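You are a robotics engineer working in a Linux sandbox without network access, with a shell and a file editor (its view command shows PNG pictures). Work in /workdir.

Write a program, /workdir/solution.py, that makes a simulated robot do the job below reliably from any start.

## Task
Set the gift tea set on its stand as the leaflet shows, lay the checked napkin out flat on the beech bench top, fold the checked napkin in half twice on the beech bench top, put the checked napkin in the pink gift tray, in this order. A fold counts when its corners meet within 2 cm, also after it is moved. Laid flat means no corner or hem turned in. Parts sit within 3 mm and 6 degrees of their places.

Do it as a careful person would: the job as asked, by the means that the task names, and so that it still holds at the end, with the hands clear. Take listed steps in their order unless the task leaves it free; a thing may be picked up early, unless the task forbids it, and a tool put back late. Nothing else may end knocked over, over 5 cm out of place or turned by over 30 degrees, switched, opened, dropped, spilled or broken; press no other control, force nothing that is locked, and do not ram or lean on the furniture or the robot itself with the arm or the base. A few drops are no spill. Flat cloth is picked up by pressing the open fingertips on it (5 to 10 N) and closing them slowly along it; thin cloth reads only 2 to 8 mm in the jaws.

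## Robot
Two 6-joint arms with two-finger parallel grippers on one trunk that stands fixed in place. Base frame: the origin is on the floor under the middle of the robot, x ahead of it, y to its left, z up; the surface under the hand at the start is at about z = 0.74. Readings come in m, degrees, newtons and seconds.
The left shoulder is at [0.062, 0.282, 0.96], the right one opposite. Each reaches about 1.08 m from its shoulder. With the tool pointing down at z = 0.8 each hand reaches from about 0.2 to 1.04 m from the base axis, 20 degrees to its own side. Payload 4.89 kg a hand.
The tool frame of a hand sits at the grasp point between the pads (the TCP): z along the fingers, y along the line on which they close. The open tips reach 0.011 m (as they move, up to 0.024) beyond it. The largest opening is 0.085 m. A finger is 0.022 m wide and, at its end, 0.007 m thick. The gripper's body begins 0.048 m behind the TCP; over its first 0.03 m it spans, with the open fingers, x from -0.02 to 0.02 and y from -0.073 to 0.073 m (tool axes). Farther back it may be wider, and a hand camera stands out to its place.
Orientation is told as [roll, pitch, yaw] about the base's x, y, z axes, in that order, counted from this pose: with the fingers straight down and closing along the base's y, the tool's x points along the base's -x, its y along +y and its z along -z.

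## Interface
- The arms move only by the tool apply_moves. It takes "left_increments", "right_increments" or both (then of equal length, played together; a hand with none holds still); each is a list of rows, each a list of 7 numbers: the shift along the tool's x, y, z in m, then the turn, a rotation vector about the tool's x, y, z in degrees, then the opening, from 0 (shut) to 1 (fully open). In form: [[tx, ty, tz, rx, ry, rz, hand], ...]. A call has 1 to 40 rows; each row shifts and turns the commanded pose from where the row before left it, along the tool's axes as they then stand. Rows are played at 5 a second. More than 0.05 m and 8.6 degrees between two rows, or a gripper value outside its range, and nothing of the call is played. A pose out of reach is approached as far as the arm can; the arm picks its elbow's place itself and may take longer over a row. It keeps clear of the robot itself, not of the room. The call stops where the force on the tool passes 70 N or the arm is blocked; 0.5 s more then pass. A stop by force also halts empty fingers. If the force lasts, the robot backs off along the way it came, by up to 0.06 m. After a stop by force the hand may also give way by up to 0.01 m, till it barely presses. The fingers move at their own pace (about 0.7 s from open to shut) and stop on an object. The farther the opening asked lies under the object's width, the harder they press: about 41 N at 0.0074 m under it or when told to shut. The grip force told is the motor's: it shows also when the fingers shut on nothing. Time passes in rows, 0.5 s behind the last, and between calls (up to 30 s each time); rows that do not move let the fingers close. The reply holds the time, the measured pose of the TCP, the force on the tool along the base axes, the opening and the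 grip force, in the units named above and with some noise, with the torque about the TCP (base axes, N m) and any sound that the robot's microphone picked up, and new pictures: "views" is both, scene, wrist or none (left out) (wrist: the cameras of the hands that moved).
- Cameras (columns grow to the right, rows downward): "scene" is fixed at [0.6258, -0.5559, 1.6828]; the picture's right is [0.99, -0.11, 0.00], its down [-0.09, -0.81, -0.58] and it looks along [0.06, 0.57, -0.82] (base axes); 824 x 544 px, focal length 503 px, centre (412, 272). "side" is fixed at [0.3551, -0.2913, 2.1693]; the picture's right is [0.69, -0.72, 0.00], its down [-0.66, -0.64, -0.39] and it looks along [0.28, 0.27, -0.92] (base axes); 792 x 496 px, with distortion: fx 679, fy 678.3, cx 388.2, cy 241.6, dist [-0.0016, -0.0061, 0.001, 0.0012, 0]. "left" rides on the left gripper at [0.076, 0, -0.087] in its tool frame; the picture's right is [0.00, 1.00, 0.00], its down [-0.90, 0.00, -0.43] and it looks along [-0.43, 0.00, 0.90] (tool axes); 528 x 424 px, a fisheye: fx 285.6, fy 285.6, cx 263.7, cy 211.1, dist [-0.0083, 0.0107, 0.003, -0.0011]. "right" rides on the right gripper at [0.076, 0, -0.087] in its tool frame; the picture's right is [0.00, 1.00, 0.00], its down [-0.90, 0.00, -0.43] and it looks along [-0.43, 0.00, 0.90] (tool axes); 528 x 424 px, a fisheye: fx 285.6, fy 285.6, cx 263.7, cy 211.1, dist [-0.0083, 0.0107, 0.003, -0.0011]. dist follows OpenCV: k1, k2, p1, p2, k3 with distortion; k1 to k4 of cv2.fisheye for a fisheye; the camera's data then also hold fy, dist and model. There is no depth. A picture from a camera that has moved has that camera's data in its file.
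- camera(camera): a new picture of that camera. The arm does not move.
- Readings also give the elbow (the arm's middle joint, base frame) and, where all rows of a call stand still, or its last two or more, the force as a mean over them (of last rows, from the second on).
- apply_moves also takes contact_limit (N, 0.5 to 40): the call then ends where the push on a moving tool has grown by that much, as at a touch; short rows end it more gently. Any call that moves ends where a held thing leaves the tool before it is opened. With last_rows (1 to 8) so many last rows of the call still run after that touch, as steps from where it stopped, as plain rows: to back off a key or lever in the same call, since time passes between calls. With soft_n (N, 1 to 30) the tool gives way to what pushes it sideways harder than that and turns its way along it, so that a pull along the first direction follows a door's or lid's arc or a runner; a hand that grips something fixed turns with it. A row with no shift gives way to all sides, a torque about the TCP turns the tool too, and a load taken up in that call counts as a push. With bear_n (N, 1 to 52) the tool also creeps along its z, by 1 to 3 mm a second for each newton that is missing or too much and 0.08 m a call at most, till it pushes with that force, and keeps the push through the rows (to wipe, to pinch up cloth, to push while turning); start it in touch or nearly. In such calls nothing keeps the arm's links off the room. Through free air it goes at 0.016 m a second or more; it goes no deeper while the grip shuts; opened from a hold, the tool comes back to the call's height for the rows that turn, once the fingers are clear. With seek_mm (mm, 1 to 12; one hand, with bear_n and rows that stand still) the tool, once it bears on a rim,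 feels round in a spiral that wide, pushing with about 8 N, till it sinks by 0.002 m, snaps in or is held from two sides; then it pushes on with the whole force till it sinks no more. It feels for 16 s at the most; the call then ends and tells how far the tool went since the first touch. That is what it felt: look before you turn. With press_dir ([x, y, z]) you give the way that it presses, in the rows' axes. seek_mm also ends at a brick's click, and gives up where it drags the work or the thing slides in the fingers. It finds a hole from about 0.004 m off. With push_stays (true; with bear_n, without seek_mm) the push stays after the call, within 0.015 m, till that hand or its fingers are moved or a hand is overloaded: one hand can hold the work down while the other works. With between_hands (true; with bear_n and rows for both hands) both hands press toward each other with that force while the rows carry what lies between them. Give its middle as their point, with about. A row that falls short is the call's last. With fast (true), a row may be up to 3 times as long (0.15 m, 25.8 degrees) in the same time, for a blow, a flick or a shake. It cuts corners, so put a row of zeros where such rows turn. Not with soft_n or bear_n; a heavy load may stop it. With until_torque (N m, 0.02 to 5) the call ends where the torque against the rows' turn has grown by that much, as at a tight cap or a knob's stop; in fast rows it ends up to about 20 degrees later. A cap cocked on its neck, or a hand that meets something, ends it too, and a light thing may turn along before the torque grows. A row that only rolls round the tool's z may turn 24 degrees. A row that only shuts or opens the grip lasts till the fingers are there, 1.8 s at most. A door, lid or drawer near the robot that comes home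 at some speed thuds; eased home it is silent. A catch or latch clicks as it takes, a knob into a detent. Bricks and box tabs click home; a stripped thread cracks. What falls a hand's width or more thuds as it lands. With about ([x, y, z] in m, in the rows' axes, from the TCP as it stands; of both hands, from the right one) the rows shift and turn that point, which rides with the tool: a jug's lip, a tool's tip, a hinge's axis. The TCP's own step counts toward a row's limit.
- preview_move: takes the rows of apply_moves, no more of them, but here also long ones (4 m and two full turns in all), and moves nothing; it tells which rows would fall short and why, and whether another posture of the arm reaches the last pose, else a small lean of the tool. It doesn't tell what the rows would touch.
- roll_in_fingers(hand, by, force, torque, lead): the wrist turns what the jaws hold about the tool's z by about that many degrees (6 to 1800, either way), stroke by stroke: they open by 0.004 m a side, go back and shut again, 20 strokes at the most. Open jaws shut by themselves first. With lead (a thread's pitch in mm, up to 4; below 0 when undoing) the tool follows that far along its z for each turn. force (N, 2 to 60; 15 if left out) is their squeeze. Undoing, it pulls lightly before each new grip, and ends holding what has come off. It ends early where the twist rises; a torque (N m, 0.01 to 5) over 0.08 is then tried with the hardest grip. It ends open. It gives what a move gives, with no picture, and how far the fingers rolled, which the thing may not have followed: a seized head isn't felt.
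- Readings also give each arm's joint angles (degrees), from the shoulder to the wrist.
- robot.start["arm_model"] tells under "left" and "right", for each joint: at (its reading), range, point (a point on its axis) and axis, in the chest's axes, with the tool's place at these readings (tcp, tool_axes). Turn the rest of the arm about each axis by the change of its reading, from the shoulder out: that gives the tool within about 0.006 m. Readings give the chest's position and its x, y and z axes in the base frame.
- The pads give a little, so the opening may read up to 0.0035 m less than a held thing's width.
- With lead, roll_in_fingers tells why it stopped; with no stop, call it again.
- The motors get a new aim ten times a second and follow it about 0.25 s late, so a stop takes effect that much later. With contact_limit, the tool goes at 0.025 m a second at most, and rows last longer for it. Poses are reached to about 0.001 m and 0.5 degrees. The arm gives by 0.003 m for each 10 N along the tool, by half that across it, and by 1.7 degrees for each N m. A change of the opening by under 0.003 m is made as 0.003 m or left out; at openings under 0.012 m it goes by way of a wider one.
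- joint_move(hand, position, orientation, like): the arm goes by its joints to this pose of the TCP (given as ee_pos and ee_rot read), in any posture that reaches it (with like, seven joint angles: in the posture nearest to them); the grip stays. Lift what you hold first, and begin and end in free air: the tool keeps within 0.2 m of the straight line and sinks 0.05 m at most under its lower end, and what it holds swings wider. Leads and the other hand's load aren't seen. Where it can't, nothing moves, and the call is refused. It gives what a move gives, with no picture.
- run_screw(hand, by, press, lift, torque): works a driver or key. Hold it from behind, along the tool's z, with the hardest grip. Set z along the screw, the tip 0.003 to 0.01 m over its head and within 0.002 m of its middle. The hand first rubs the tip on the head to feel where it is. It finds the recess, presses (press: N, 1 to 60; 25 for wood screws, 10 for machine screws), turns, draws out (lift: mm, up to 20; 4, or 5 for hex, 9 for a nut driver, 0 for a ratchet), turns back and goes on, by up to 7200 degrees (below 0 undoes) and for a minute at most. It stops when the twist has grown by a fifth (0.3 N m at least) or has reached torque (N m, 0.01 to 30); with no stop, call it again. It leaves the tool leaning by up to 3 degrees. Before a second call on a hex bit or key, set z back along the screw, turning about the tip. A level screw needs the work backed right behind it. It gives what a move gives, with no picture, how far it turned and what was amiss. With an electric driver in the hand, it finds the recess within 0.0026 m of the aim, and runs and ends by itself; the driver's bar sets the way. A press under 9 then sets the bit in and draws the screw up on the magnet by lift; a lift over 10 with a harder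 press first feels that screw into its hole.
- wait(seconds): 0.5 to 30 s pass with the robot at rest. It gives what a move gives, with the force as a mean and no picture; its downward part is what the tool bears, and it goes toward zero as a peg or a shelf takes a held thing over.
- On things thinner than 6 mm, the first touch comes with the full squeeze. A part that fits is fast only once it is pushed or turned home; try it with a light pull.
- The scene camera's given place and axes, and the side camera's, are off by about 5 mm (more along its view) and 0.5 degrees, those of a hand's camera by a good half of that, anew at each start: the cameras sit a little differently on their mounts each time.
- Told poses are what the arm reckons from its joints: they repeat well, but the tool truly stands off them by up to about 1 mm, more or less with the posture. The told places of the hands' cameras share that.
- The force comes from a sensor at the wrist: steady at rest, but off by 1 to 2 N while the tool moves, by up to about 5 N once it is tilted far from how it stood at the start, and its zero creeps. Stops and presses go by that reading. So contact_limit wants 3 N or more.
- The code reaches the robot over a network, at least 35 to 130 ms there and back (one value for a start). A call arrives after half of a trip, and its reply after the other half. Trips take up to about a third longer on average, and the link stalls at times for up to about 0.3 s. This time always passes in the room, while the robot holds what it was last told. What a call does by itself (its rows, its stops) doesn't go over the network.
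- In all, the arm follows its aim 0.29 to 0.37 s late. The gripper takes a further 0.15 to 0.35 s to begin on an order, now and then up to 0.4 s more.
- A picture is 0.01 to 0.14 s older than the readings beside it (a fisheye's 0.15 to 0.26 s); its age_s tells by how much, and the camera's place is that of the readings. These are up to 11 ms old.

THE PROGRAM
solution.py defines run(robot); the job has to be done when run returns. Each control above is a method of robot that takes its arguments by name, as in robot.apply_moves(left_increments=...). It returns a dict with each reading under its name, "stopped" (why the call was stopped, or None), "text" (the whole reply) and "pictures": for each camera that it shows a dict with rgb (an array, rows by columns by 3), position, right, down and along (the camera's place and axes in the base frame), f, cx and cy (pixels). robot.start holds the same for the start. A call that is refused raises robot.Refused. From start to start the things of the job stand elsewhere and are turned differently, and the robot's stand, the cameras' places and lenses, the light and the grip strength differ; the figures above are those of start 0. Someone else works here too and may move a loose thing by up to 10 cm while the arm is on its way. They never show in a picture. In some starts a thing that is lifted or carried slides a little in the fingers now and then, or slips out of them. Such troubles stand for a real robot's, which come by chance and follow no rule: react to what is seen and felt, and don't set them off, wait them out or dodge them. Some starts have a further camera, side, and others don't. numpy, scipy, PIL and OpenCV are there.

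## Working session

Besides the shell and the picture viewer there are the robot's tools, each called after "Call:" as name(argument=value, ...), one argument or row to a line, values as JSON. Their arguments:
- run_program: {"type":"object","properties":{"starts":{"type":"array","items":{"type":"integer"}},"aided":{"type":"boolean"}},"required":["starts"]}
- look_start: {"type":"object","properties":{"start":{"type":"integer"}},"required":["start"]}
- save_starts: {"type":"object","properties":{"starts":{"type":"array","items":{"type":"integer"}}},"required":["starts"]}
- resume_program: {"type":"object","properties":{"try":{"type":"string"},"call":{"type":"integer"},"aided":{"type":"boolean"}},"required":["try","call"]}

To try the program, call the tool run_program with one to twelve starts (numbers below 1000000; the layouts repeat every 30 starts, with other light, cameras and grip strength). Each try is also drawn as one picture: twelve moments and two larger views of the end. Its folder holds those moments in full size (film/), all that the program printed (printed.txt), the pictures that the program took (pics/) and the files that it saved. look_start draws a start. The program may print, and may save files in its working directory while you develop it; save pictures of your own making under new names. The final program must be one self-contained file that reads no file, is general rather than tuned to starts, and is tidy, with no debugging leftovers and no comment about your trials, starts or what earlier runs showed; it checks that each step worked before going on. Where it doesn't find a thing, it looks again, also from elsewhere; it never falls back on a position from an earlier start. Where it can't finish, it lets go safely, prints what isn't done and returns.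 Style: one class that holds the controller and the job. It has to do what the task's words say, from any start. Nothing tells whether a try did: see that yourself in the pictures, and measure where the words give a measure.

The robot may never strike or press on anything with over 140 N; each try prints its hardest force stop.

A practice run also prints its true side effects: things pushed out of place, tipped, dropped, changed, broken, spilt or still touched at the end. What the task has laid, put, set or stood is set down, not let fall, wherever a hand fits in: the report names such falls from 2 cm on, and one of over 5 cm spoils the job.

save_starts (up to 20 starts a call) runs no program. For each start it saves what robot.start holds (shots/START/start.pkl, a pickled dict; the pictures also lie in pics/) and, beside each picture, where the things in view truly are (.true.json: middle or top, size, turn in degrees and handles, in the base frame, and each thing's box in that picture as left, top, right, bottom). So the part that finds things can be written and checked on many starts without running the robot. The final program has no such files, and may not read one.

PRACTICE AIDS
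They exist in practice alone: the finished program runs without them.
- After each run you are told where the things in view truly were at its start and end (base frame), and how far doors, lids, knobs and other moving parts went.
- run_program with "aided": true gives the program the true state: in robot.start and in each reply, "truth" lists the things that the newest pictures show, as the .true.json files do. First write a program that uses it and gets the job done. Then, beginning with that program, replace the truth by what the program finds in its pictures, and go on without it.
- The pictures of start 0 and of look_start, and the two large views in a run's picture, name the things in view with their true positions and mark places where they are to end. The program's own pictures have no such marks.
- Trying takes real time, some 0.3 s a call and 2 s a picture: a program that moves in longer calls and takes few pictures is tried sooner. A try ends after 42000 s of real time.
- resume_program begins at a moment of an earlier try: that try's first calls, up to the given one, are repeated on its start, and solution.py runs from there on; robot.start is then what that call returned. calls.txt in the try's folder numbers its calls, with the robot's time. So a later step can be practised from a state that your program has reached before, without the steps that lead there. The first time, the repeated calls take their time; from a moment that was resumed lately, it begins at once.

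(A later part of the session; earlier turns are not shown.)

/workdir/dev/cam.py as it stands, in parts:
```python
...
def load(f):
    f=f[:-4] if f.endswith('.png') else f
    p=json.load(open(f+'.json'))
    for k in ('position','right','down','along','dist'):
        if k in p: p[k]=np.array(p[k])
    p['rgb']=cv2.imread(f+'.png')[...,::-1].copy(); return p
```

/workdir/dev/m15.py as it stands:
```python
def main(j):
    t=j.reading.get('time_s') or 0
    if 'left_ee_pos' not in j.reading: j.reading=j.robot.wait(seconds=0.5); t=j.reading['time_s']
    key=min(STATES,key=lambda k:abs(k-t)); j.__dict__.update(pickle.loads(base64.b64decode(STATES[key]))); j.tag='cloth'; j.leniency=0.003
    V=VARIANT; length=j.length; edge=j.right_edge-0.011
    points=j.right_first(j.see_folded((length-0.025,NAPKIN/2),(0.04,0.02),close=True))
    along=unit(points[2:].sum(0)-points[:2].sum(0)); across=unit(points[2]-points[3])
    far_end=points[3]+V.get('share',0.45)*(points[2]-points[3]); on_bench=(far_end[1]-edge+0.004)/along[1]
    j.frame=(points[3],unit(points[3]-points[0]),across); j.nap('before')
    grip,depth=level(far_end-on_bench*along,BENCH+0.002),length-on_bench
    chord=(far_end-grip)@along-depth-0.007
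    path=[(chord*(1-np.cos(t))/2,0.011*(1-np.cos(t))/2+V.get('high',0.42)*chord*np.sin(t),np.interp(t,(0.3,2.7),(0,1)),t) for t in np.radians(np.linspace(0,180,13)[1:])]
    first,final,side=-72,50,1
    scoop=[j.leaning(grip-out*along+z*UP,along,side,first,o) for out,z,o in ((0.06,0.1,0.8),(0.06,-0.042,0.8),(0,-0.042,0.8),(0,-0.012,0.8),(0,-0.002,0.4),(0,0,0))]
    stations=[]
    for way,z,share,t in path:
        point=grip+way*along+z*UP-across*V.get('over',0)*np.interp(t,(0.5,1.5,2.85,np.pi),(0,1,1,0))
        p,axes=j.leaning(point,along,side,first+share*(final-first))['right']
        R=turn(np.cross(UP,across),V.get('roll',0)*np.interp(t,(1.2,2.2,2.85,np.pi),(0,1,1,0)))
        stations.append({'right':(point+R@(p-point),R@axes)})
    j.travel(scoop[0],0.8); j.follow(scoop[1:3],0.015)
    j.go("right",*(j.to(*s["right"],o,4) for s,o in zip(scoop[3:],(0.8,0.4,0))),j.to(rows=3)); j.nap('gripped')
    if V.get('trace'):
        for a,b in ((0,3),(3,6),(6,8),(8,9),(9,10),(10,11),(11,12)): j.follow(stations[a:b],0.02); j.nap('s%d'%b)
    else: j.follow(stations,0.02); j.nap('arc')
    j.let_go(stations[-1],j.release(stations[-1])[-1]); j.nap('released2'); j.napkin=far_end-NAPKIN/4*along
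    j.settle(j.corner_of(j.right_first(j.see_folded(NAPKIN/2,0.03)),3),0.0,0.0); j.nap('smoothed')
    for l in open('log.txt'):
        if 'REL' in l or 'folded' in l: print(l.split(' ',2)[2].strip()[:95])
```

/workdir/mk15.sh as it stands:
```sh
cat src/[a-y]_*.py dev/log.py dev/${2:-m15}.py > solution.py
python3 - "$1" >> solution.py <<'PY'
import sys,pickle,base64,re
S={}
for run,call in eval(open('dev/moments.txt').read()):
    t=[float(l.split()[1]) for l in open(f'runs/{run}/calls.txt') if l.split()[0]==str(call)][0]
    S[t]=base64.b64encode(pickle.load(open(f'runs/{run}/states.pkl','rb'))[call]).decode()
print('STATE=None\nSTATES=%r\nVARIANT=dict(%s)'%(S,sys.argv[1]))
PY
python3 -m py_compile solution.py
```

```bash
cd /workdir; echo "[('084_start137',666),('077_start110',483)]" > dev/moments.txt; sh mk15.sh "trace=1"; cat dev/log.py; grep -n "REL\|folded\|turning\|edge grip" runs/084_start137/log.txt | tail -32 | cut -c1-200; sed -n '660,680p' runs/084_start137/calls.txt | cut -c1-150
```

```text
import pickle, time, traceback, base64, sys
class Proxy:
    def __init__(s,robot,job): s.r=robot; s.j=job; s.n=0; s.start=robot.start; s.Refused=robot.Refused; s.states={}
    def __getattr__(s,name):
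        f=getattr(s.r,name)
        def call(**k):
            s.states[s.n]=pickle.dumps({a:v for a,v in s.j.__dict__.items() if a not in('robot','reading','shots','truth','seen_truth','lines')})
            r=f(**k); s.n+=1; return r
        return call
class Dev(TeaSetJob):
    def __init__(self, robot):
        super().__init__(Proxy(robot,self)); self.shots=[]; self.tag=''; self.truth={}; self.note(robot.start); self.lines=open('log.txt','w')
        if STATE:
            n,st=pickle.loads(base64.b64decode(STATE)); self.__dict__.update(st); self.robot.n=n
            if 'left_ee_pos' not in self.reading: self.reading=robot.wait(seconds=0.5); self.robot.n+=1
            self.opening={h:float(min(1,self.width(h)/JAWS)) if self.width(h)>0.004 else 0.0 for h in SIDE}
    def note(self,r):
        T={}
        for t in r.get('truth') or []: T.setdefault(t['name'],[]).append(t)
        for k,v in T.items():
            if k!='gift teacup' or len(v)>=len(self.truth.get(k,[])): self.truth[k]=v
        self.seen_truth=T
    def log(self,*a):
        if a[0]=='preview' and 'every row' in a[-1]: return
        with np.printoptions(precision=4,suppress=True,legacy='1.25'): print(self.reading['time_s'],'#%d'%self.robot.n,' '.join(str(x) for x in a).replace('array','').replace('\n',''),file=self.lines,flush=True)
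    def shoot(self,hand):
        r=self.robot.camera(camera=hand); self.note(r); raw=dict(r['pictures'][hand])
        self.shots.append(dict(hand=hand,raw={**raw,'rgb':cv2.imencode('.png',raw['rgb'])[1]},tag=self.tag,truth=self.seen_truth,mount=self.mount[hand],balance=self.balance[hand],call=self.robot.n,reading={k:v for k,v in self.reading.items() if k not in('pictures','truth','text','arm_model')}))
        f=sys._getframe(1); names=[]
        while f and len(names)<4: names.append(f.f_code.co_name); f=f.f_back
        self.shots[-1]['by']=names
        nap=self.seen_truth.get('checked napkin')
        self.log('shot',len(self.shots)-1,hand,'/'.join(names[:3]),([[round(1000*o[0]),round(1000*o[1]),round(1000*o[2]-740)] for o in nap[0]['own_corners']],nap[0]['lies_open']) if nap and self.tag=='cloth' else '')
        return self.develop(hand,raw)
    def told(self,kind,pose):
        c=pose[0]+pose[1]@{'pot':[0.0041,0,0.0235],'lid':[0,0,0.013],'cup':[0.0017,0,0.0115]}[kind]
        out='at %s tilt %.1f yaw %.1f'%((1000*c).round(1),angle(pose[1][:,2],UP),bearing_of(pose[1][:,0]))
        T=self.seen_truth.get({'pot':'gift teapot','lid':'coiled teapot lid','cup':'gift teacup'}[kind])
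        if T:
            t=min(T,key=lambda t:np.linalg.norm(t['centre']-c)); out+=' ERR %s true tilt %d yaw %d'%((1000*(c-t['centre'])).round(1),t['tilt'],t['yaw'])
        return out
    def nap(self,label):
        self.note(self.robot.camera(camera='scene')); nap=self.seen_truth.get('checked napkin')
        if nap:
            C=np.array(nap[0]['own_corners']); D=sorted(round(1000*np.linalg.norm(a-b)) for a,b in itertools.combinations(C,2))
            self.log('NAP',label,[[round(1000*o[0]),round(1000*o[1]),round(1000*o[2]-740)] for o in C],D,nap[0]['lies_open'])
            if getattr(self,'frame',None):
                o,u,v=self.frame; o=C.mean(0) if label in('pinched','drawn','loaded','end') else o
                self.log('REL',label,' '.join('%d,%d,%d'%(1000*(c-o)@u,1000*(c-o)@v,1000*c[2]-740) for c in C),'max',max([d for d in D if d<100] or [0]),'top',round(1000*nap[0]['top_z']-740))
    def finish(self):
        self.robot.states[self.robot.n]=pickle.dumps({a:v for a,v in self.__dict__.items() if a not in('robot','reading','shots','truth','seen_truth','lines')})
        pickle.dump(self.shots,open('shots.pkl','wb')); pickle.dump(self.robot.states,open('states.pkl','wb'))
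def run(robot):
    j=Dev(robot)
    try: main(j)
    except Exception as e: print(repr(e)[:200]); j.log(traceback.format_exc())
    j.finish()
248:902.8 #669 shot 104 right look/see_napkin/see_folded ([[531, -353, -4], [530, -70, 10], [529, -72, 1], [537, -356, -7]], 0.51)
249:905.8 #672 shot 105 right look/see_closely/see_folded ([[531, -353, -4], [530, -70, 10], [529, -72, 1], [537, -356, -7]], 0.51)
250:908.9 #675 shot 106 right look/see_closely/see_folded ([[531, -353, -4], [530, -70, 10], [529, -72, 1], [537, -356, -7]], 0.51)
251:908.9 #675 folded (([0.2659, 0.1446, 0.2668, 0.1519]), ([0.004 , 0.001 , 0.0087, 0.0011]), ([0.0024, 0.0024, 0.0024, 0.0024]))
254:908.9 #676 REL before -289,9,-4 -6,6,10 -8,5,1 -292,15,-7 max 9 top 15
255:908.9 #677 turning -72 50 1
256:926.4 #683 edge grip 0.002 [0.9 3.7 5.8]
258:932.0 #686 REL arc -9,33,13 -5,6,10 -8,5,1 -10,20,12 max 30 top 32
260:935.6 #689 REL released2 -10,33,14 -5,6,10 -8,5,1 -9,15,8 max 31 top 24
261:939.0 #692 shot 107 right look/see_napkin/see_folded ([[557, -74, 14], [530, -69, 10], [529, -72, 1], [539, -73, 8]], 0.27)
262:939.0 #692 folded (([0.1479, 0.1474, 0.1519, 0.1457]), ([0.0019, 0.0024, 0.0097, 0.0042]), ([0.0008, 0.0008, 0.0008, 0.0008]))
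264:948.9 #700 REL smoothed -8,33,11 -4,6,9 -8,6,1 -11,9,5 max 29 top 16
265:952.0 #703 shot 108 right look/see_napkin/see_folded ([[557, -72, 11], [530, -68, 9], [530, -72, 1], [533, -75, 5]], 0.26)
266:952.0 #703 folded (([0.1469, 0.1485, 0.1517, 0.1451]), ([0.0015, 0.0024, 0.0087, 0.0032]), ([0.001, 0.001, 0.001, 0.001]))
267:954.0 #706 shot 109 right look/see_napkin/see_folded ([[557, -72, 11], [530, -68, 9], [530, -72, 1], [533, -75, 5]], 0.26)
268:954.0 #706 folded (([0.1476, 0.1471, 0.1507, 0.1462]), ([0.0021, 0.0023, 0.0076, 0.0037]), ([0.001, 0.001, 0.001, 0.001]))
271:954.0 #707 REL slid -5,35,11 -1,8,9 -5,8,1 -8,11,5 max 29 top 16
272:970.0 #717 shot 110 right look/see_napkin/see_folded ([[499, -224, 12], [472, -219, 9], [471, -223, 1], [474, -226, 5]], 0.27)
273:970.0 #717 folded (([0.1098, 0.1459, 0.1133, 0.1492]), ([0.0006, 0.0013, 0.0062, 0.001 ]), ([0.0015, 0.0015, 0.0015, 0.0015]))
276:970.0 #718 REL slid -6,33,12 -1,6,9 -5,5,1 -8,8,5 max 30 top 16
281:1001.6 #738 shot 113 right look/see_napkin/see_folded ([[499, -224, 12], [472, -219, 9], [471, -223, 1], [474, -226, 5]], 0.27)
282:1001.6 #738 folded (([0.1128, 0.1469, 0.1157, 0.1488]), ([0.0008, 0.0018, 0.0068, 0.0005]), ([0.0013, 0.0013, 0.0013, 0.0013]))
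285:1001.6 #739 REL slid -9,35,12 -4,7,9 -8,7,1 -11,10,5 max 30 top 16
286:1001.6 #740 turning -72 43 1
287:1019.3 #746 edge grip 0.0032 [2.  3.1 5.2]
289:1025.9 #749 REL arc 75,33,5 71,7,5 74,8,9 84,2,5 max 32 top 33
291:1029.5 #752 REL loaded 0,20,5 -4,-5,5 -1,-4,10 7,-10,5 max 32 top 20
292:1032.6 #755 shot 114 right look/see_napkin/see_folded ([[499, -139, 5], [473, -143, 5], [474, -140, 10], [468, -131, 5]], 0.27)
293:1032.6 #755 folded (([0.146 , 0.1438, 0.1522, 0.1451]), ([0.0004, 0.0009, 0.0016, 0.0099]), ([0.0011, 0.0011, 0.0011, 0.0011]))
300:1063.4 #778 shot 118 right look/see_napkin/see_folded ([[569, -234, 5], [544, -242, 5], [544, -238, 9], [538, -230, 5]], 0.26)
301:1063.4 #778 folded (([0.1478, 0.1436, 0.1528, 0.1465]), ([0.0005, 0.0007, 0.0011, 0.0105]), ([0.0017, 0.0017, 0.0017, 0.0017]))
305:1065.6 #782 REL end 2,20,5 -6,-4,5 -2,-4,9 5,-10,5 max 31 top 20
660 885.5 s preview_move
661 889.6 s apply_moves
662 889.7 s preview_move
663 891.0 s apply_moves
664 897.9 s apply_moves
665 898.0 s preview_move
666 899.5 s apply_moves
667 899.7 s preview_move
668 902.8 s apply_moves
669 902.9 s camera
670 903.1 s preview_move
671 905.8 s apply_moves
672 905.9 s camera
673 906.0 s preview_move
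674 908.9 s apply_moves
675 909.0 s camera
676 909.3 s camera
677 909.6 s preview_move
678 909.7 s preview_move
679 913.6 s apply_moves
680 913.7 s preview_move
```

```bash
cd /workdir; grep -n "REL\|folded\|turning\|edge grip" runs/077_start110/log.txt | tail -32 | cut -c1-200; cat dev/t_cs.py; python3 dev/t_cs.py 084 077 075 2>&1 | cut -c1-220
```

```text
283:1056.2 #485 shot 124 right look/see_napkin/see_folded ([[467, -223, 1], [486, -508, 4], [470, -497, 9], [470, -221, 10]], 0.5)
284:1059.2 #487 shot 125 right look/see_closely/see_folded ([[467, -223, 1], [486, -508, 4], [470, -497, 9], [470, -221, 10]], 0.5)
285:1062.2 #489 shot 126 right look/see_closely/see_folded ([[467, -223, 1], [486, -508, 4], [470, -497, 9], [470, -221, 10]], 0.5)
286:1062.2 #489 folded (([0.2686, 0.1491, 0.2626, 0.1504]), ([0.0015, 0.004 , 0.0121, 0.0005]), ([0.0028, 0.0028, 0.0028, 0.0028]))
289:1062.2 #490 REL before -11,7,1 -296,15,4 -285,0,9 -9,10,10 max 20 top 15
291:1062.2 #491 turning -72 50 1
292:1073.8 #494 edge grip 0.002 [1.7 7.4 6.1]
294:1079.4 #496 REL arc -12,7,1 -3,21,11 -4,36,8 -11,9,12 max 31 top 26
296:1082.8 #498 REL released2 -12,7,1 -4,20,4 -1,36,7 -11,8,11 max 31 top 18
297:1086.0 #500 shot 127 right look/see_napkin/see_folded ([[467, -224, 1], [480, -216, 4], [495, -213, 7], [468, -223, 11]], 0.25)
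298:1086.0 #500 folded (([0.147 , 0.1435, 0.1507, 0.151 ]), ([0.0026, 0.0006, 0.0144, 0.0065]), ([0.0017, 0.0017, 0.0017, 0.0017]))
300:1095.5 #505 REL smoothed -12,7,1 -2,17,4 0,35,4 -10,9,13 max 30 top 18
301:1098.6 #507 shot 128 right look/see_napkin/see_folded ([[467, -224, 1], [477, -214, 4], [494, -212, 4], [469, -222, 13]], 0.25)
302:1098.6 #507 folded (([0.1484, 0.1436, 0.1502, 0.1518]), ([0.0027, 0.0007, 0.0131, 0.0065]), ([0.0012, 0.0012, 0.0012, 0.0012]))
303:1100.5 #509 shot 129 right look/see_napkin/see_folded ([[467, -224, 1], [477, -214, 4], [494, -212, 4], [469, -222, 13]], 0.25)
304:1100.5 #509 folded (([0.1481, 0.1441, 0.1505, 0.151 ]), ([0.0029, 0.0011, 0.0138, 0.0061]), ([0.0013, 0.0013, 0.0013, 0.0013]))
307:1100.5 #510 REL slid -17,5,1 -7,15,4 -5,31,4 -15,7,13 max 30 top 18
308:1116.5 #516 shot 130 right look/see_napkin/see_folded ([[372, -377, 1], [383, -368, 5], [399, -365, 4], [375, -375, 13]], 0.25)
309:1116.5 #516 folded (([0.11  , 0.1428, 0.1135, 0.1506]), ([0.0016, 0.0009, 0.0118, 0.0012]), ([0.0009, 0.0009, 0.0009, 0.0009]))
312:1116.5 #517 REL slid -15,2,1 -6,13,5 -2,29,4 -13,5,13 max 30 top 18
318:1149.2 #530 shot 133 right look/see_napkin/see_folded ([[372, -377, 1], [383, -368, 5], [399, -365, 4], [375, -375, 13]], 0.25)
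319:1149.2 #530 folded (([0.1095, 0.1444, 0.1135, 0.1505]), ([0.0005, 0.0018, 0.0122, 0.0012]), ([0.0012, 0.0012, 0.0012, 0.0012]))
322:1149.2 #531 REL slid -15,2,1 -6,12,5 -2,28,4 -13,5,13 max 30 top 18
324:1149.2 #532 turning -72 43 1
325:1161.2 #535 edge grip 0.0032 [0.6 7.6 4. ]
327:1167.3 #537 REL arc 81,1,16 76,8,8 69,29,8 76,0,5 max 32 top 33
329:1171.0 #539 REL loaded 4,-8,17 0,-1,8 -6,19,7 0,-10,5 max 31 top 21
330:1174.0 #541 shot 134 right look/see_napkin/see_folded ([[374, -281, 17], [381, -285, 8], [401, -293, 7], [372, -285, 5]], 0.25)
331:1174.0 #541 folded (([0.1447, 0.1464, 0.1511, 0.1419]), ([0.0007, 0.0019, 0.0062, 0.0094]), ([0.0012, 0.0012, 0.0012, 0.0012]))
339:1199.5 #556 shot 138 right look/see_napkin/see_folded ([[500, -377, 17], [507, -382, 8], [529, -389, 7], [498, -382, 5]], 0.25)
340:1199.5 #556 folded (([0.1444, 0.147 , 0.1512, 0.1419]), ([0.0006, 0.0018, 0.0061, 0.0095]), ([0.0012, 0.0012, 0.0012, 0.0012]))
344:1201.8 #559 REL end 5,-8,17 0,-1,8 -5,20,7 0,-10,5 max 33 top 21
import sys,glob,re,numpy as np
# per second fold: corners ordered LB LT RT RB (left/right, bottom/top in first fold)
for d in sorted(sum((glob.glob(f'runs/{r}_start*') for r in sys.argv[1:]),[])):
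    top=None; rows={}
    for l in open(d+'/log.txt'):
        m=re.search(r'NAP (\w+) (\[\[.*?\]\])',l)
        if m:
            C=np.array(eval(m[2]))
            if m[1]=='flat': F=C
            if m[1] in('landed','released','settled'): top=np.argsort(-np.linalg.norm(C-F,axis=1))[:2]
        m=re.search(r'REL (\w+) (.*) max',l)
        if m:
            rows[m[1]]=np.array([eval(x) for x in m[2].split()])
            if m[1]=='smoothed' and top is not None:
                b=rows['before']; o=sorted(range(4),key=lambda i:(0+(i in top)) if b[i,0]>-150 else 3-(i in top))
                s=rows['smoothed']; mx=max(np.linalg.norm(p-q) for p in s for q in s)
                f=lambda k,ii:' '.join('%3d,%2d,%2d'%(rows[k][o[i]][0]+297*(rows[k][o[i]][0]<-150),*rows[k][o[i]][1:]) for i in ii)
                print('%-7s'%(d[5:8]+'_'+d[14:]),f('before',range(4)),'|',f('arc',(2,3)),'|',f('released2',(2,3)),'|',f('smoothed',(2,3)),'| %d'%mx)
075_60   -9, 4, 7 -23,27,14   4, 9, 3  12,12,-1 |   0, 5, 5 -11, 6, 9 |   0, 3, 1 -11, 3, 6 |   0, 2, 2 -11, 3, 6 | 38
075_60    0, 6, 1  -7,19, 2  11,13,-3  13, 2, 4 |  -6,21,13 -10,10, 2 |  -2,19, 9 -11, 5, 2 |  -2,19, 8 -11, 5, 2 | 17
075_62   -4, 6, 1 -13,16, 2  12,-4,-2  12, 0,-2 |   0,10,15 -24,22,36 |   0, 6,13  -9, 9, 9 |   0, 5, 9  -7, 5, 8 | 16
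075_65   -6, 3, 1 -10, 3, 7   8, 6, 3   6, 7, 2 |   0,15, 9 -18,18, 7 |   0,13, 8 -18,16, 6 |   0,12, 6 -18,12, 6 | 18
075_65   -9, 4, 2  -8,15,12   9,11,-6   9,19,-4 |  -9,35,12 -18,19, 3 |  -9,34,12 -18,19, 3 |  -8,33,12 -20,19, 3 | 30
075_66   -9, 5, 1 -21,21,10  10, 3, 1  10, 7,-5 |  -7, 7,17 -13, 7,14 |  -7, 5,16 -14, 4,12 |  -7, 4,10 -14, 3, 8 | 17
075_67   -7, 5, 1 -14, 9,14  10, 6,-8  12, 7,-7 | -14, 4,22 -31, 9,29 | -11, 6,19 -20, 9,22 | -10, 6,18 -20, 9,22 | 24
075_67   -5, 2, 2 -17,22, 4  14,-6, 4  13, 7, 1 |   0,15,15 -14,18,13 |   1,13,15 -13,17,10 |   1,13,13 -10,12,11 | 20
075_68   -8, 5, 5  -6, 7, 5   8, 4, 7  11, 1,-7 |  -3,14, 7  -8, 6,20 |  -3, 9, 9  -6, 5,16 |  -2, 9,10  -5, 2,10 | 11
075_68   -8, 3, 1  -8, 5, 9   8, 4,-1  13, 6,-9 |   1,20, 1 -10, 4,18 |   4,11, 1  -5, 6,16 |   4, 9, 1  -6, 6,16 | 18
075_69   -4,27, 6 -10, 8, 1  10, 7, 9   8,14, 2 | -18, 9, 8 -14,14,16 | -16,11, 8 -12,17,15 | -15,10, 4  -9,15,13 | 19
075_69   -6, 6, 1 -11,13,11  11, 9,-5  12,11,-7 |  -7,10,17 -14, 9,21 |  -4, 8,15  -8, 7,16 |  -4, 7,14  -8, 6,14 | 13
075_72   -9, 8, 3  -6, 7, 9  12,10,-2   8, 4,-6 |  -6,16,14  -6, 8,16 |  -5,12,13  -5, 5,16 |  -9,14,10  -4, 5,12 | 11
075_73   -8,10, 1  -6,11, 1  11, 0, 2  10,-1,-3 |  -5,11, 2  -6, 5,11 |  -5, 6, 2  -6, 3, 8 |  -5, 4, 1  -6, 3, 6 | 8
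075_73  -11, 3, 1 -10, 7, 2  12,10, 8   5, 8, 0 | -13,21, 3  -6, 4,15 | -13,20, 3  -6, 3,16 | -16,18, 3  -7, 2,11 | 20
075_74  -10, 6, 1 -12,10,13  14,15,-8  10,23,-4 | -10,22,29 -20,21,28 |   0,15,21  -9,19,18 |   0,14,19  -8,18,16 | 23
075_74   -6, 5, 2  -9,14,13   8, 0, 7  17,10,-3 |  -6, 6, 3 -17,10,20 |  -6, 3, 3 -17,12,21 |  -7, 3, 2 -16,11,18 | 20
075_75   -6, 8, 4  -9, 4, 7  12, 6,-2  12, 4,-4 |  -8, 9,15  -9, 1,16 |  -5,10,13  -9, 4,14 |  -5, 4, 5  -8, 2, 8 | 9
075_75  -11, 5, 1 -10,13, 3  10, 8, 8   5,22, 0 |  -7, 9,13 -15,17,16 |  -8, 7,14 -15,14,12 |  -8, 5,11 -13,10,12 | 12
075_76  -12, 7, 1  -6, 7, 3  11, 6,-8  10,13,-9 |  -8, 9,15 -11, 7,15 |  -5, 7,11  -9, 7,13 |  -5, 4, 9 -10, 5,11 | 11
077_102 -10, 3, 1  -9,12, 8  12, 4,-4  11,19,-10 |  -4,34, 3 -10,14,16 |  -3,34, 2 -10,13,15 |  -2,22,17 -15,15,27 | 29
077_110 -11, 7, 1  -9,10,10  12, 0, 9   1,15, 4 |  -4,36, 8  -3,21,11 |  -1,36, 7  -4,20, 4 |   0,35, 4  -2,17, 4 | 30
077_111  -9, 7, 1  -3, 6, 6  11, 0, 1   7, 8,-7 |  -3,11, 6 -11, 8,21 |  -3,10, 6  -5, 8,13 |  -3,10, 5  -5, 8,13 | 13
077_117  -7, 4, 1  -8, 8, 9  14,-2, 1   8, 5, 0 |  -4, 9,11  -8, 7, 9 |  -5, 7, 9  -9, 5, 8 |  -6, 7, 9 -10, 5, 7 | 9
077_90  -13, 3, 1  -5, 5, 6   9,12, 4   6,10,-6 | -13,11,16 -13, 6,26 |  -7,10,11  -9, 8,21 |  -7, 9,12  -6, 6,17 | 18
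077_92   -9, 2, 1  -7, 5, 8   8,-2, 4   4, 7,-4 |  -3, 5, 6  -7,12,17 |  -3, 3, 7  -4,11,11 |  -2, 3, 5  -4,10, 9 | 12
077_95   -4, 9, 1  -6, 6, 1  12,-2,-6  14,12,-13 |  -2,14, 7 -10,15,17 |  -3,11, 7  -6,16,14 |  -4, 8, 7  -7,16,13 | 14
077_96  -15,12, 2 -11,11, 8   7, 8, 1   6,21,-9 |  -6, 5,11 -15,23,26 |  -5, 4,13 -15,25,25 |  -4, 4,10 -16,26,24 | 28
077_99   -8, 6, 5  -7,12, 4  11, 4,-7  10, 6,-8 | -20,14,23 -23,11,27 | -14,11,20 -17,11,21 | -14,12,20 -17,11,20 | 22
084_123 -11,18, 1 -12,10, 9  12, 9,-5   4,30,-5 |  -9,18,16  -9,25,16 | -11,19,18  -7,25,14 |  -8,16,16  -9,23,14 | 16
084_127  -8, 5, 1  -5, 8, 3   8, 7, 3   9, 9, 0 | -10, 8,17 -19, 8,22 |  -7, 5,15 -15, 6,14 |  -5, 5,13 -14, 7,13 | 14
084_128 -11, 3, 1  -8, 9, 6  10, 0, 5   4,12,-8 |  -1,10,10  -5,14,16 |  -1, 9,11  -4,13,13 |   0, 8, 4  -3,13, 9 | 15
084_130  -6, 6, 6  -4, 9, 8  12, 1,-4  11, 0,-9 |  -7,12,12  -8, 8,18 |  -6, 9,11  -4, 5,13 |  -8,12, 9  -4, 4, 9 | 11
084_134  -4, 5, 1  -7, 2, 1  14,-4,-7  23,11,-23 |  -3,12,10  -8,14,21 |  -3,12,10  -7,12,20 |  -3, 9,10  -3,14,12 | 14
084_135 -11, 7, 1  -8, 6, 2   7, 0, 4   9, 2,-5 |   3,15, 3  -2,10,15 |   4, 6, 4   0, 5, 8 |   3, 7, 4   0, 4, 6 | 15
084_136  -4, 7, 2 -26,32,14  10,17,-2   7,12,-5 |  -4,17, 7 -11, 7, 5 |  -5,11, 6 -12, 2, 6 |  -5,10, 5 -12, 2, 5 | 39
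084_137  -8, 5, 1  -6, 6,10   8, 9,-4   5,15,-7 |  -9,33,13 -10,20,12 | -10,33,14  -9,15, 8 |  -8,33,11 -11, 9, 5 | 28
084_139 -11, 4, 4  -6, 7, 6   8, 0,-7   8, 2,-7 |   0,11,13  -2, 7,18 |   2, 4, 7   1, 4, 8 |   2, 4, 6   0, 4, 7 | 15
084_140  -7, 8, 4  -4,11, 7  10, 1, 3   8, 5, 3 |  -3,11, 3  -7, 9, 7 |  -2,10, 2  -6, 4, 8 |  -2, 4, 2  -7, 3, 6 | 7
084_144 -12, 5, 2  -7, 5, 6  10, 8, 5   7, 9,-8 |  -8,11, 3 -13, 8,21 |  -8, 6, 3  -8, 6,13 |  -7, 5, 3  -7, 6,11 | 10
```

Call:
resume_program(
  try="084_start137",
  call=666,
  aided=true,
)

```text
start 137: the program ran to its end; ended at 949 s after 52 calls; force stops 0; side effects: ts tray was pushed out of place; picture: runs/085_start137/film.png
truly, at the start (base frame, m): tea set stand middle [0.534, 0.408, 0.747], turned 62.0 degrees; gift teapot middle [0.779, 0.473, 0.777], turned -133.0 degrees; coiled teapot lid middle [0.752, 0.343, 0.759], turned -90.0 degrees; gift teacup middle [0.78, 0.287, 0.764], turned 13.0 degrees; gift teacup middle [0.724, 0.392, 0.764], turned -140.0 degrees; gift teacup middle [0.667, 0.483, 0.764], turned 175.0 degrees; gift teacup middle [0.685, 0.25, 0.752], turned 8.0 degrees; checked napkin middle [0.722, 0.061, 0.757], its own corners [[0.654, 0.036, 0.741], [0.774, 0.036, 0.741], [0.825, 0.091, 0.745], [0.631, 0.138, 0.741]], 28% lying open; beech bench top top [0.83, 0.295, 0.74], turned -90.0 degrees; tray top [0.594, -0.17, 0.744], turned -84.0 degrees; pink gift tray middle [0.594, -0.17, 0.751], turned -84.0 degrees; board of tea things middle [0.72, 0.395, 0.746], turned -90.0 degrees
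truly, at the end (base frame, m): tea set stand middle [0.534, 0.408, 0.747], turned 62.0 degrees; gift teapot middle [0.514, 0.423, 0.774], turned 62.0 degrees; coiled teapot lid middle [0.512, 0.419, 0.8], turned -21.0 degrees; gift teacup middle [0.596, 0.458, 0.761], turned 63.0 degrees; gift teacup middle [0.573, 0.415, 0.761], turned 61.0 degrees; gift teacup middle [0.551, 0.373, 0.761], turned 62.0 degrees; gift teacup middle [0.528, 0.331, 0.761], turned 62.0 degrees; checked napkin middle [0.594, -0.136, 0.743], its own corners [[0.535, -0.069, 0.75], [0.527, -0.069, 0.749], [0.527, -0.073, 0.741], [0.532, -0.074, 0.75]], 27% lying open; beech bench top top [0.83, 0.295, 0.74], turned -90.0 degrees; tray top [1.003, -0.195, 0.744], turned -90.0 degrees; board of tea things middle [0.72, 0.395, 0.746], turned -90.0 degrees
shot 0 right look/see_napkin/see_folded ([[531, -353, -4], [530, -70, 10], [529, -72, 1], [537,
shot 1 right look/see_closely/see_folded ([[531, -353, -4], [530, -70, 10], [529, -72, 1], [537
shot 2 right look/see_closely/see_folded ([[531, -353, -4], [530, -70, 10], [529, -72, 1], [537
folded (([0.2656, 0.1445, 0.2671, 0.1521]), ([0.0044, 0.0006, 0.0088, 0.0007]), ([0.003, 0.003,
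REL before -289,10,-4 -6,6,10 -8,5,1 -292,16,-7 max 9 top 15
REL gripped -291,8,-1 -6,6,10 -8,5,1 -294,16,-3 max 9 top 15
REL s3 -272,22,63 -6,7,10 -8,5,1 -277,38,58 max 17 top 91
REL s6 -145,4,121 -6,7,10 -8,5,1 -193,43,121 max 61 top 133
REL s8 -52,24,86 -6,7,10 -8,5,1 -64,22,99 max 98 top 122
REL s9 -24,30,60 -6,7,10 -8,5,1 -35,23,77 max 83 top 104
REL s10 -12,29,31 -6,7,10 -8,5,1 -17,24,48 max 51 top 79
REL s11 -7,21,18 -5,7,10 -8,5,1 -9,20,23 max 27 top 53
REL s12 -4,16,11 -5,5,10 -9,3,1 -11,12,11 max 17 top 35
REL released2 -4,15,11 -5,5,10 -9,3,1 -10,12,11 max 16 top 21
shot 3 right look/see_napkin/see_folded ([[539, -68, 11], [529, -69, 10], [527, -73, 1], [536, 
folded (([0.1478, 0.146 , 0.1512, 0.1468]), ([0.0026, 0.0013, 0.0093, 0.0039]), ([0.001, 0.001,
REL smoothed -5,11,10 -5,3,9 -9,3,1 -10,8,10 max 13 top 15
```

```bash
cd /workdir; sh mk15.sh ""
```

```text
(no output)
```

Call:
resume_program(
  try="084_start137",
  call=666,
  aided=true,
)

```text
start 137: the program ran to its end; ended at 944 s after 34 calls; force stops 0; side effects: ts tray was pushed out of place; picture: runs/086_start137/film.png
truly, at the start (base frame, m): tea set stand middle [0.534, 0.408, 0.747], turned 62.0 degrees; gift teapot middle [0.779, 0.473, 0.777], turned -133.0 degrees; coiled teapot lid middle [0.752, 0.343, 0.759], turned -90.0 degrees; gift teacup middle [0.78, 0.287, 0.764], turned 13.0 degrees; gift teacup middle [0.724, 0.392, 0.764], turned -140.0 degrees; gift teacup middle [0.667, 0.483, 0.764], turned 175.0 degrees; gift teacup middle [0.685, 0.25, 0.752], turned 8.0 degrees; checked napkin middle [0.722, 0.061, 0.757], its own corners [[0.654, 0.036, 0.741], [0.774, 0.036, 0.741], [0.825, 0.091, 0.745], [0.631, 0.138, 0.741]], 28%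 lying open; beech bench top top [0.83, 0.295, 0.74], turned -90.0 degrees; tray top [0.594, -0.17, 0.744], turned -84.0 degrees; pink gift tray middle [0.594, -0.17, 0.751], turned -84.0 degrees; board of tea things middle [0.72, 0.395, 0.746], turned -90.0 degrees
truly, at the end (base frame, m): tea set stand middle [0.534, 0.408, 0.747], turned 62.0 degrees; gift teapot middle [0.514, 0.423, 0.774], turned 62.0 degrees; coiled teapot lid middle [0.512, 0.419, 0.8], turned -21.0 degrees; gift teacup middle [0.596, 0.458, 0.761], turned 63.0 degrees; gift teacup middle [0.573, 0.415, 0.761], turned 61.0 degrees; gift teacup middle [0.551, 0.373, 0.761], turned 62.0 degrees; gift teacup middle [0.528, 0.331, 0.761], turned 62.0 degrees; checked napkin middle [0.594, -0.137, 0.743], its own corners [[0.531, -0.071, 0.749], [0.528, -0.069, 0.749], [0.528, -0.073, 0.741], [0.529, -0.076, 0.749]], 27% lying open; beech bench top top [0.83, 0.295, 0.74], turned -90.0 degrees; tray top [1.003, -0.195, 0.744], turned -90.0 degrees; board of tea things middle [0.72, 0.395, 0.746], turned -90.0 degrees
shot 0 right look/see_napkin/see_folded ([[531, -353, -4], [530, -70, 10], [529, -72, 1], [537,
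shot 1 right look/see_closely/see_folded ([[531, -353, -4], [530, -70, 10], [529, -72, 1], [537
shot 2 right look/see_closely/see_folded ([[531, -353, -4], [530, -70, 10], [529, -72, 1], [537
folded (([0.2661, 0.1449, 0.2667, 0.1515]), ([0.004 , 0.0013, 0.0088, 0.0006]), ([0.0023, 0.002
REL before -289,8,-4 -6,6,10 -8,5,1 -292,14,-7 max 9 top 15
REL gripped -291,6,0 -6,6,10 -8,5,1 -295,14,-3 max 9 top 15
REL arc -6,10,8 -6,6,12 -9,4,1 -11,9,12 max 12 top 32
REL released2 -6,9,10 -5,5,11 -9,4,1 -10,9,9 max 11 top 16
shot 3 right look/see_napkin/see_folded ([[533, -70, 10], [529, -69, 11], [528, -73, 1], [533, 
folded (([0.1497, 0.1454, 0.1504, 0.1483]), ([0.0022, 0.0029, 0.0071, 0.0048]), ([0.0011, 0.001
REL smoothed -7,7,9 -5,4,9 -9,4,1 -12,5,9 max 9 top 12
```

```bash
cd /workdir; ls runs/085_start137/pics | head -40
```

```text
719_right.json
719_right.png
722_right.json
722_right.png
725_right.json
725_right.png
726_scene.json
726_scene.png
733_scene.json
733_scene.png
736_scene.json
736_scene.png
739_scene.json
739_scene.png
742_scene.json
742_scene.png
745_scene.json
745_scene.png
748_scene.json
748_scene.png
751_scene.json
751_scene.png
754_scene.json
754_scene.png
757_scene.json
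757_scene.png
760_right.json
760_right.png
768_scene.json
768_scene.png
```

```bash
cd /workdir; cat > dev/t_tr.py <<'E'
import sys,glob,json,numpy as np,cv2
run=sys.argv[1]; c=np.array(eval(sys.argv[2])); out=[]
for f in sorted(glob.glob(f'runs/{run}/pics/*_scene.png')):
    J=json.load(open(f[:-4]+'.json')); im=cv2.imread(f)
    d=c-np.array(J['position']); z=d@J['along']; fx=J.get('f',J.get('fx'))
    u,v=int(J['cx']+fx*(d@J['right'])/z),int(J['cy']+fx*(d@J['down'])/z)
    im=cv2.copyMakeBorder(im,100,100,100,100,0)
    out.append(cv2.resize(im[v+100-70:v+100+60,u+100-65:u+100+65],None,fx=3,fy=3,interpolation=cv2.INTER_CUBIC))
while len(out)%4: out.append(0*out[0])
cv2.imwrite('v/e.png',np.vstack([np.hstack(out[i:i+4]) for i in range(0,len(out),4)]))
E
cat runs/085_start137/pics/726_scene.json | head -c 500; python3 dev/t_tr.py 085_start137 "[0.59,-0.14,0.77]"
```

```text
{"position": [0.6218, -0.5018, 1.7004], "right": [0.9951, -0.0984, 0.0], "down": [-0.0802, -0.8107, -0.58], "along": [0.0571, 0.5772, -0.8146], "f": 528.8, "cx": 412.0, "cy": 272.0, "age_s": 0.122}
```

View /workdir/v/e.png

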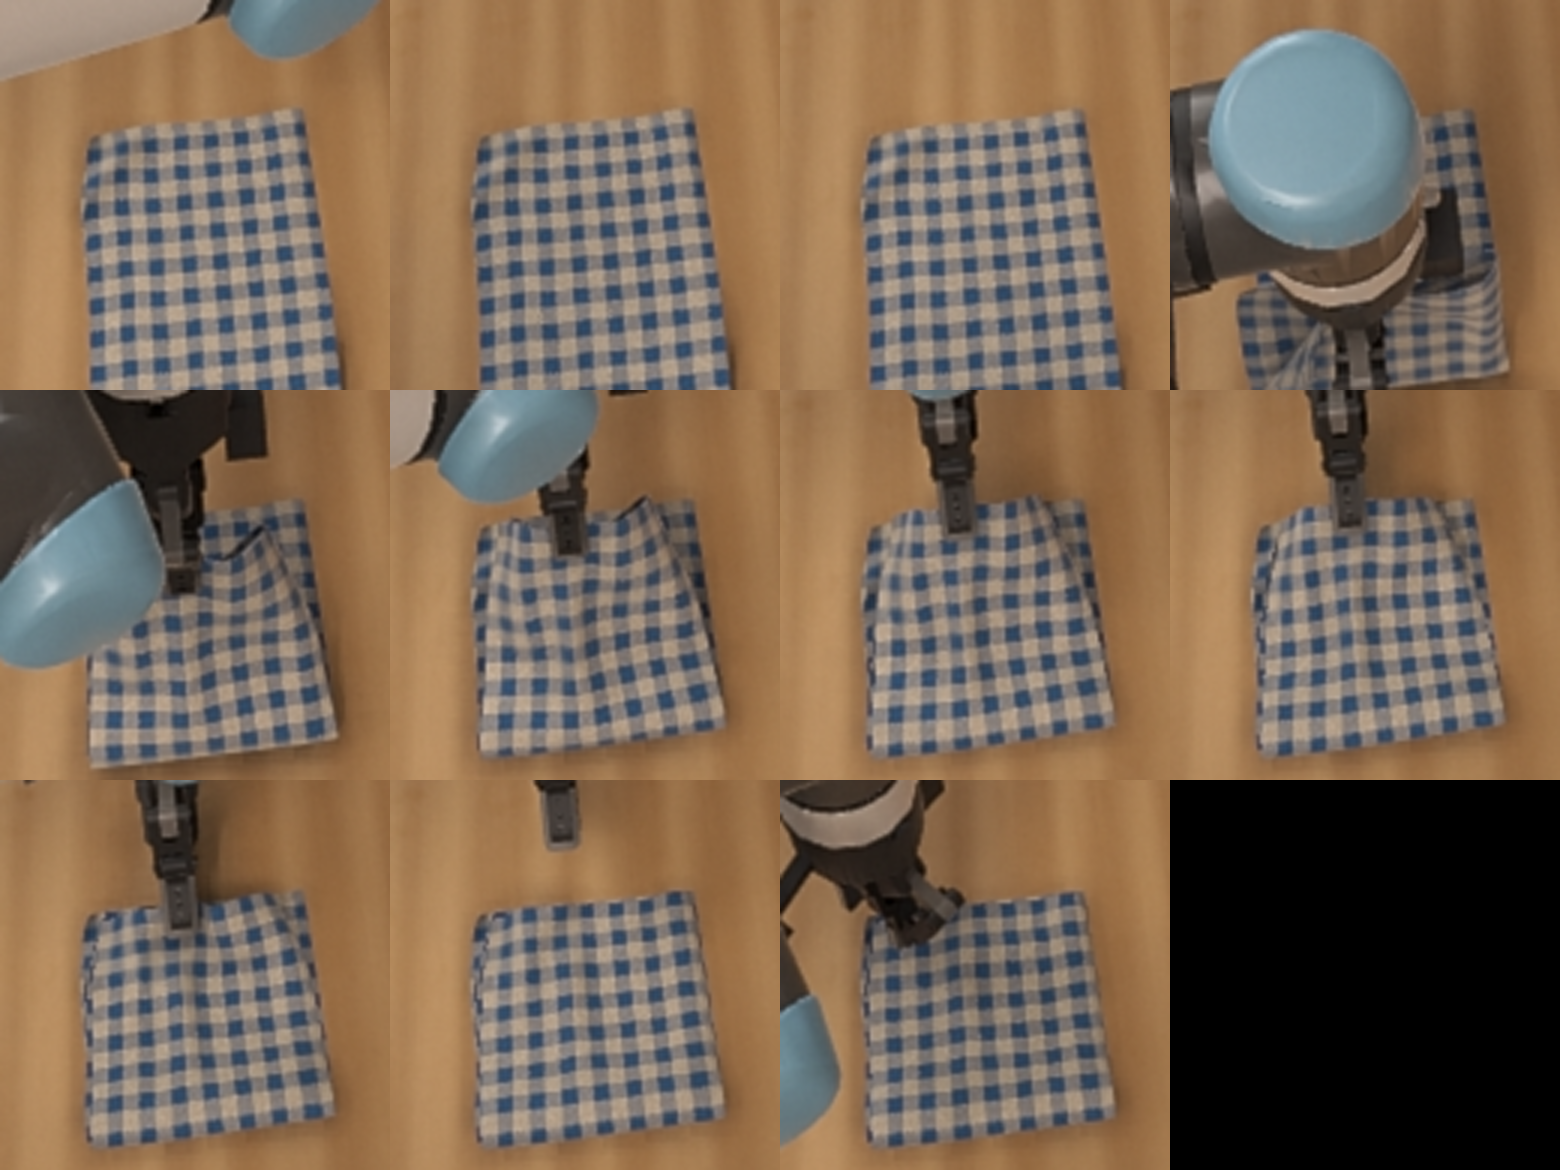

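```bash
cd /workdir; sed -i "s/if 'REL' in l or 'folded' in l:/if 'REL' in l or ' folded' in l:/" dev/m15.py; sh mk15.sh "trace=1,share=0.3"
```

```text
(no output)
```

Call:
resume_program(
  try="084_start137",
  call=666,
  aided=true,
)

```text
start 137: the program ran to its end; ended at 949 s after 52 calls; force stops 0; side effects: ts tray was pushed out of place; picture: runs/087_start137/film.png
truly, at the start (base frame, m): tea set stand middle [0.534, 0.408, 0.747], turned 62.0 degrees; gift teapot middle [0.779, 0.473, 0.777], turned -133.0 degrees; coiled teapot lid middle [0.752, 0.343, 0.759], turned -90.0 degrees; gift teacup middle [0.78, 0.287, 0.764], turned 13.0 degrees; gift teacup middle [0.724, 0.392, 0.764], turned -140.0 degrees; gift teacup middle [0.667, 0.483, 0.764], turned 175.0 degrees; gift teacup middle [0.685, 0.25, 0.752], turned 8.0 degrees; checked napkin middle [0.722, 0.061, 0.757], its own corners [[0.654, 0.036, 0.741], [0.774, 0.036, 0.741], [0.825, 0.091, 0.745], [0.631, 0.138, 0.741]], 28% lying open; beech bench top top [0.83, 0.295, 0.74], turned -90.0 degrees; tray top [0.594, -0.17, 0.744], turned -84.0 degrees; pink gift tray middle [0.594, -0.17, 0.751], turned -84.0 degrees; board of tea things middle [0.72, 0.395, 0.746], turned -90.0 degrees
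truly, at the end (base frame, m): tea set stand middle [0.534, 0.408, 0.747], turned 62.0 degrees; gift teapot middle [0.514, 0.423, 0.774], turned 62.0 degrees; coiled teapot lid middle [0.512, 0.419, 0.8], turned -21.0 degrees; gift teacup middle [0.596, 0.458, 0.761], turned 63.0 degrees; gift teacup middle [0.573, 0.415, 0.761], turned 61.0 degrees; gift teacup middle [0.551, 0.373, 0.761], turned 62.0 degrees; gift teacup middle [0.528, 0.331, 0.761], turned 62.0 degrees; checked napkin middle [0.592, -0.137, 0.744], its own corners [[0.526, -0.073, 0.753], [0.53, -0.068, 0.749], [0.528, -0.073, 0.741], [0.526, -0.075, 0.752]], 26% lying open; beech bench top top [0.83, 0.295, 0.74], turned -90.0 degrees; tray top [1.003, -0.195, 0.744], turned -90.0 degrees; board of tea things middle [0.72, 0.395, 0.746], turned -90.0 degrees
folded (([0.2657, 0.1448, 0.2671, 0.1515]), ([0.004 , 0.001 , 0.009 , 0.0006]), ([0.002, 0.002,
REL before -289,10,-4 -6,6,10 -8,5,1 -292,16,-7 max 9 top 15
REL gripped -291,8,2 -6,7,10 -8,5,1 -295,14,3 max 9 top 15
REL s3 -251,7,80 -6,7,10 -8,5,1 -257,14,84 max 10 top 91
REL s6 -155,2,122 -6,7,10 -8,5,1 -159,11,129 max 12 top 135
REL s8 -89,2,109 -6,7,10 -8,5,1 -88,10,119 max 13 top 122
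REL s9 -61,0,91 -6,7,10 -8,5,1 -57,8,102 max 98 top 104
REL s10 -39,1,69 -6,7,10 -8,5,1 -33,9,80 max 83 top 81
REL s11 -25,0,42 -6,7,10 -8,5,1 -19,8,52 max 52 top 53
REL s12 -26,2,17 -6,7,10 -10,4,1 -14,8,25 max 25 top 27
REL released2 -9,2,14 -5,6,10 -9,4,1 -11,2,13 max 13 top 22
folded (([0.1474, 0.1524, 0.1507, 0.1489]), ([0.0021, 0.002 , 0.0112, 0.0047]), ([0.0016, 0.001
REL smoothed -9,2,13 -4,6,9 -9,4,1 -11,2,12 max 12 top 22
```

```bash
cd /workdir; python3 dev/t_tr.py 087_start137 "[0.59,-0.14,0.77]"
```

```text
(no output)
```

View /workdir/v/e.png

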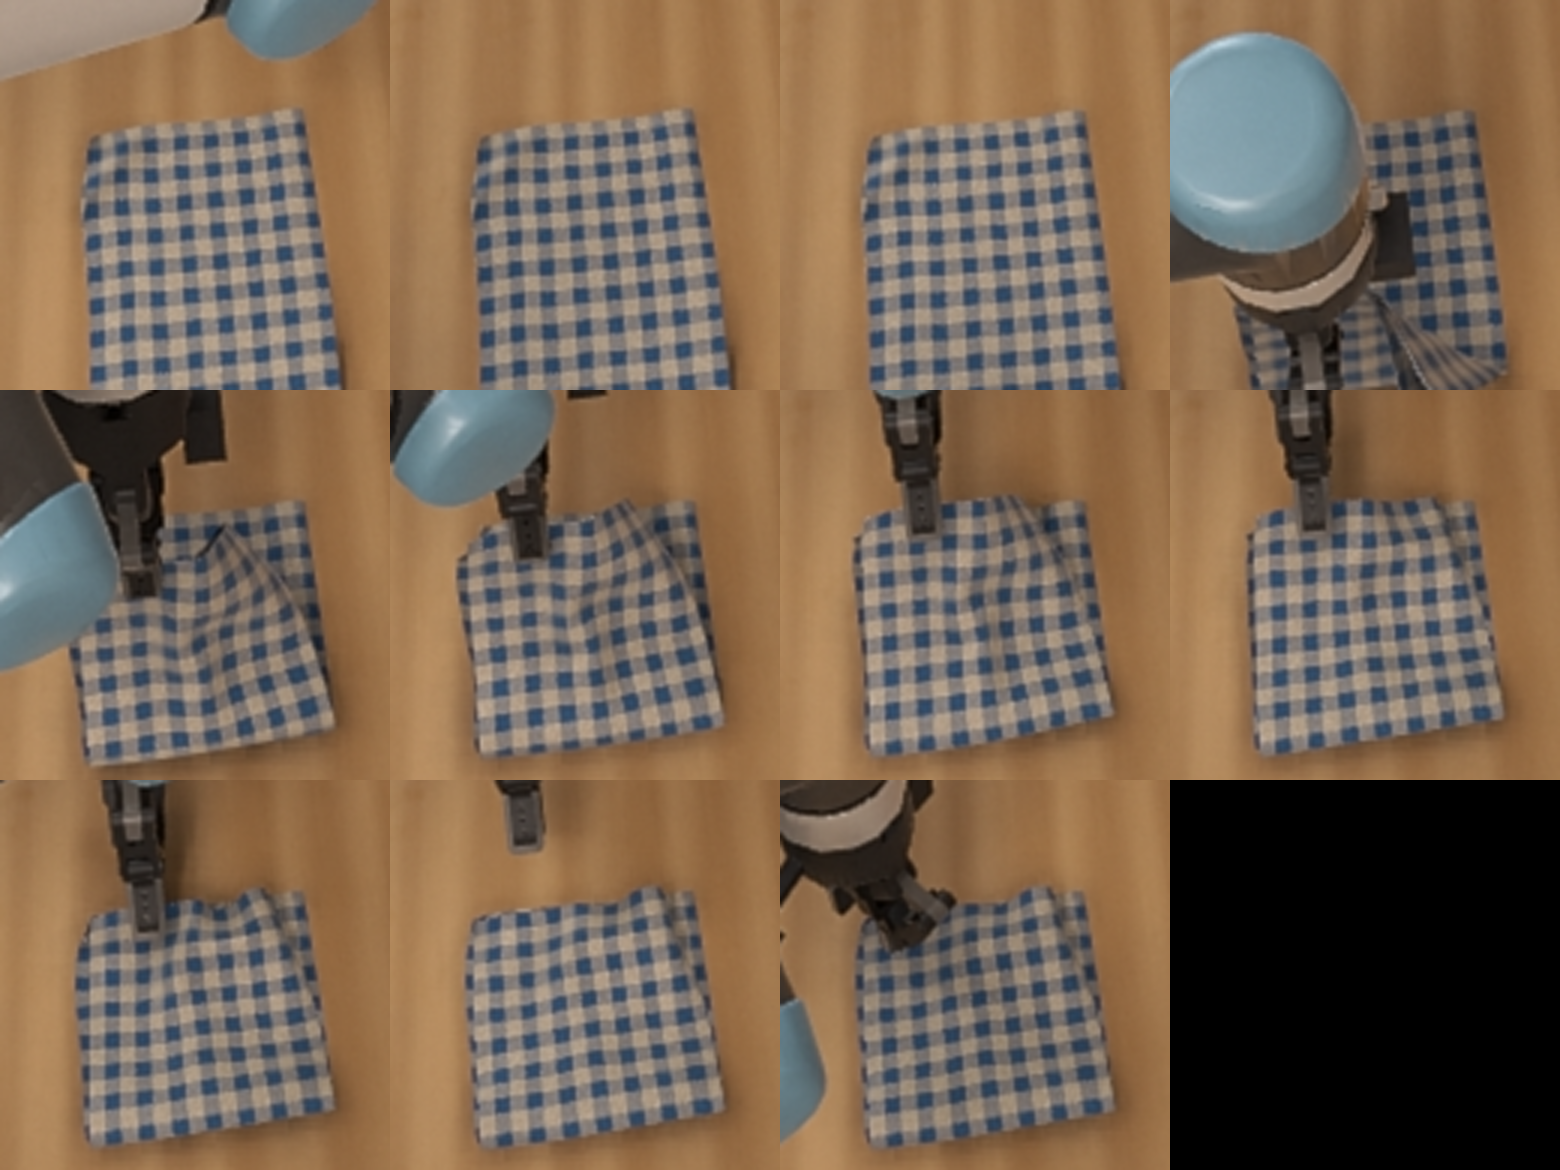

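```bash
cd /workdir; sh mk15.sh "trace=1,share=0.36,over=-0.012"
```

```text
(no output)
```

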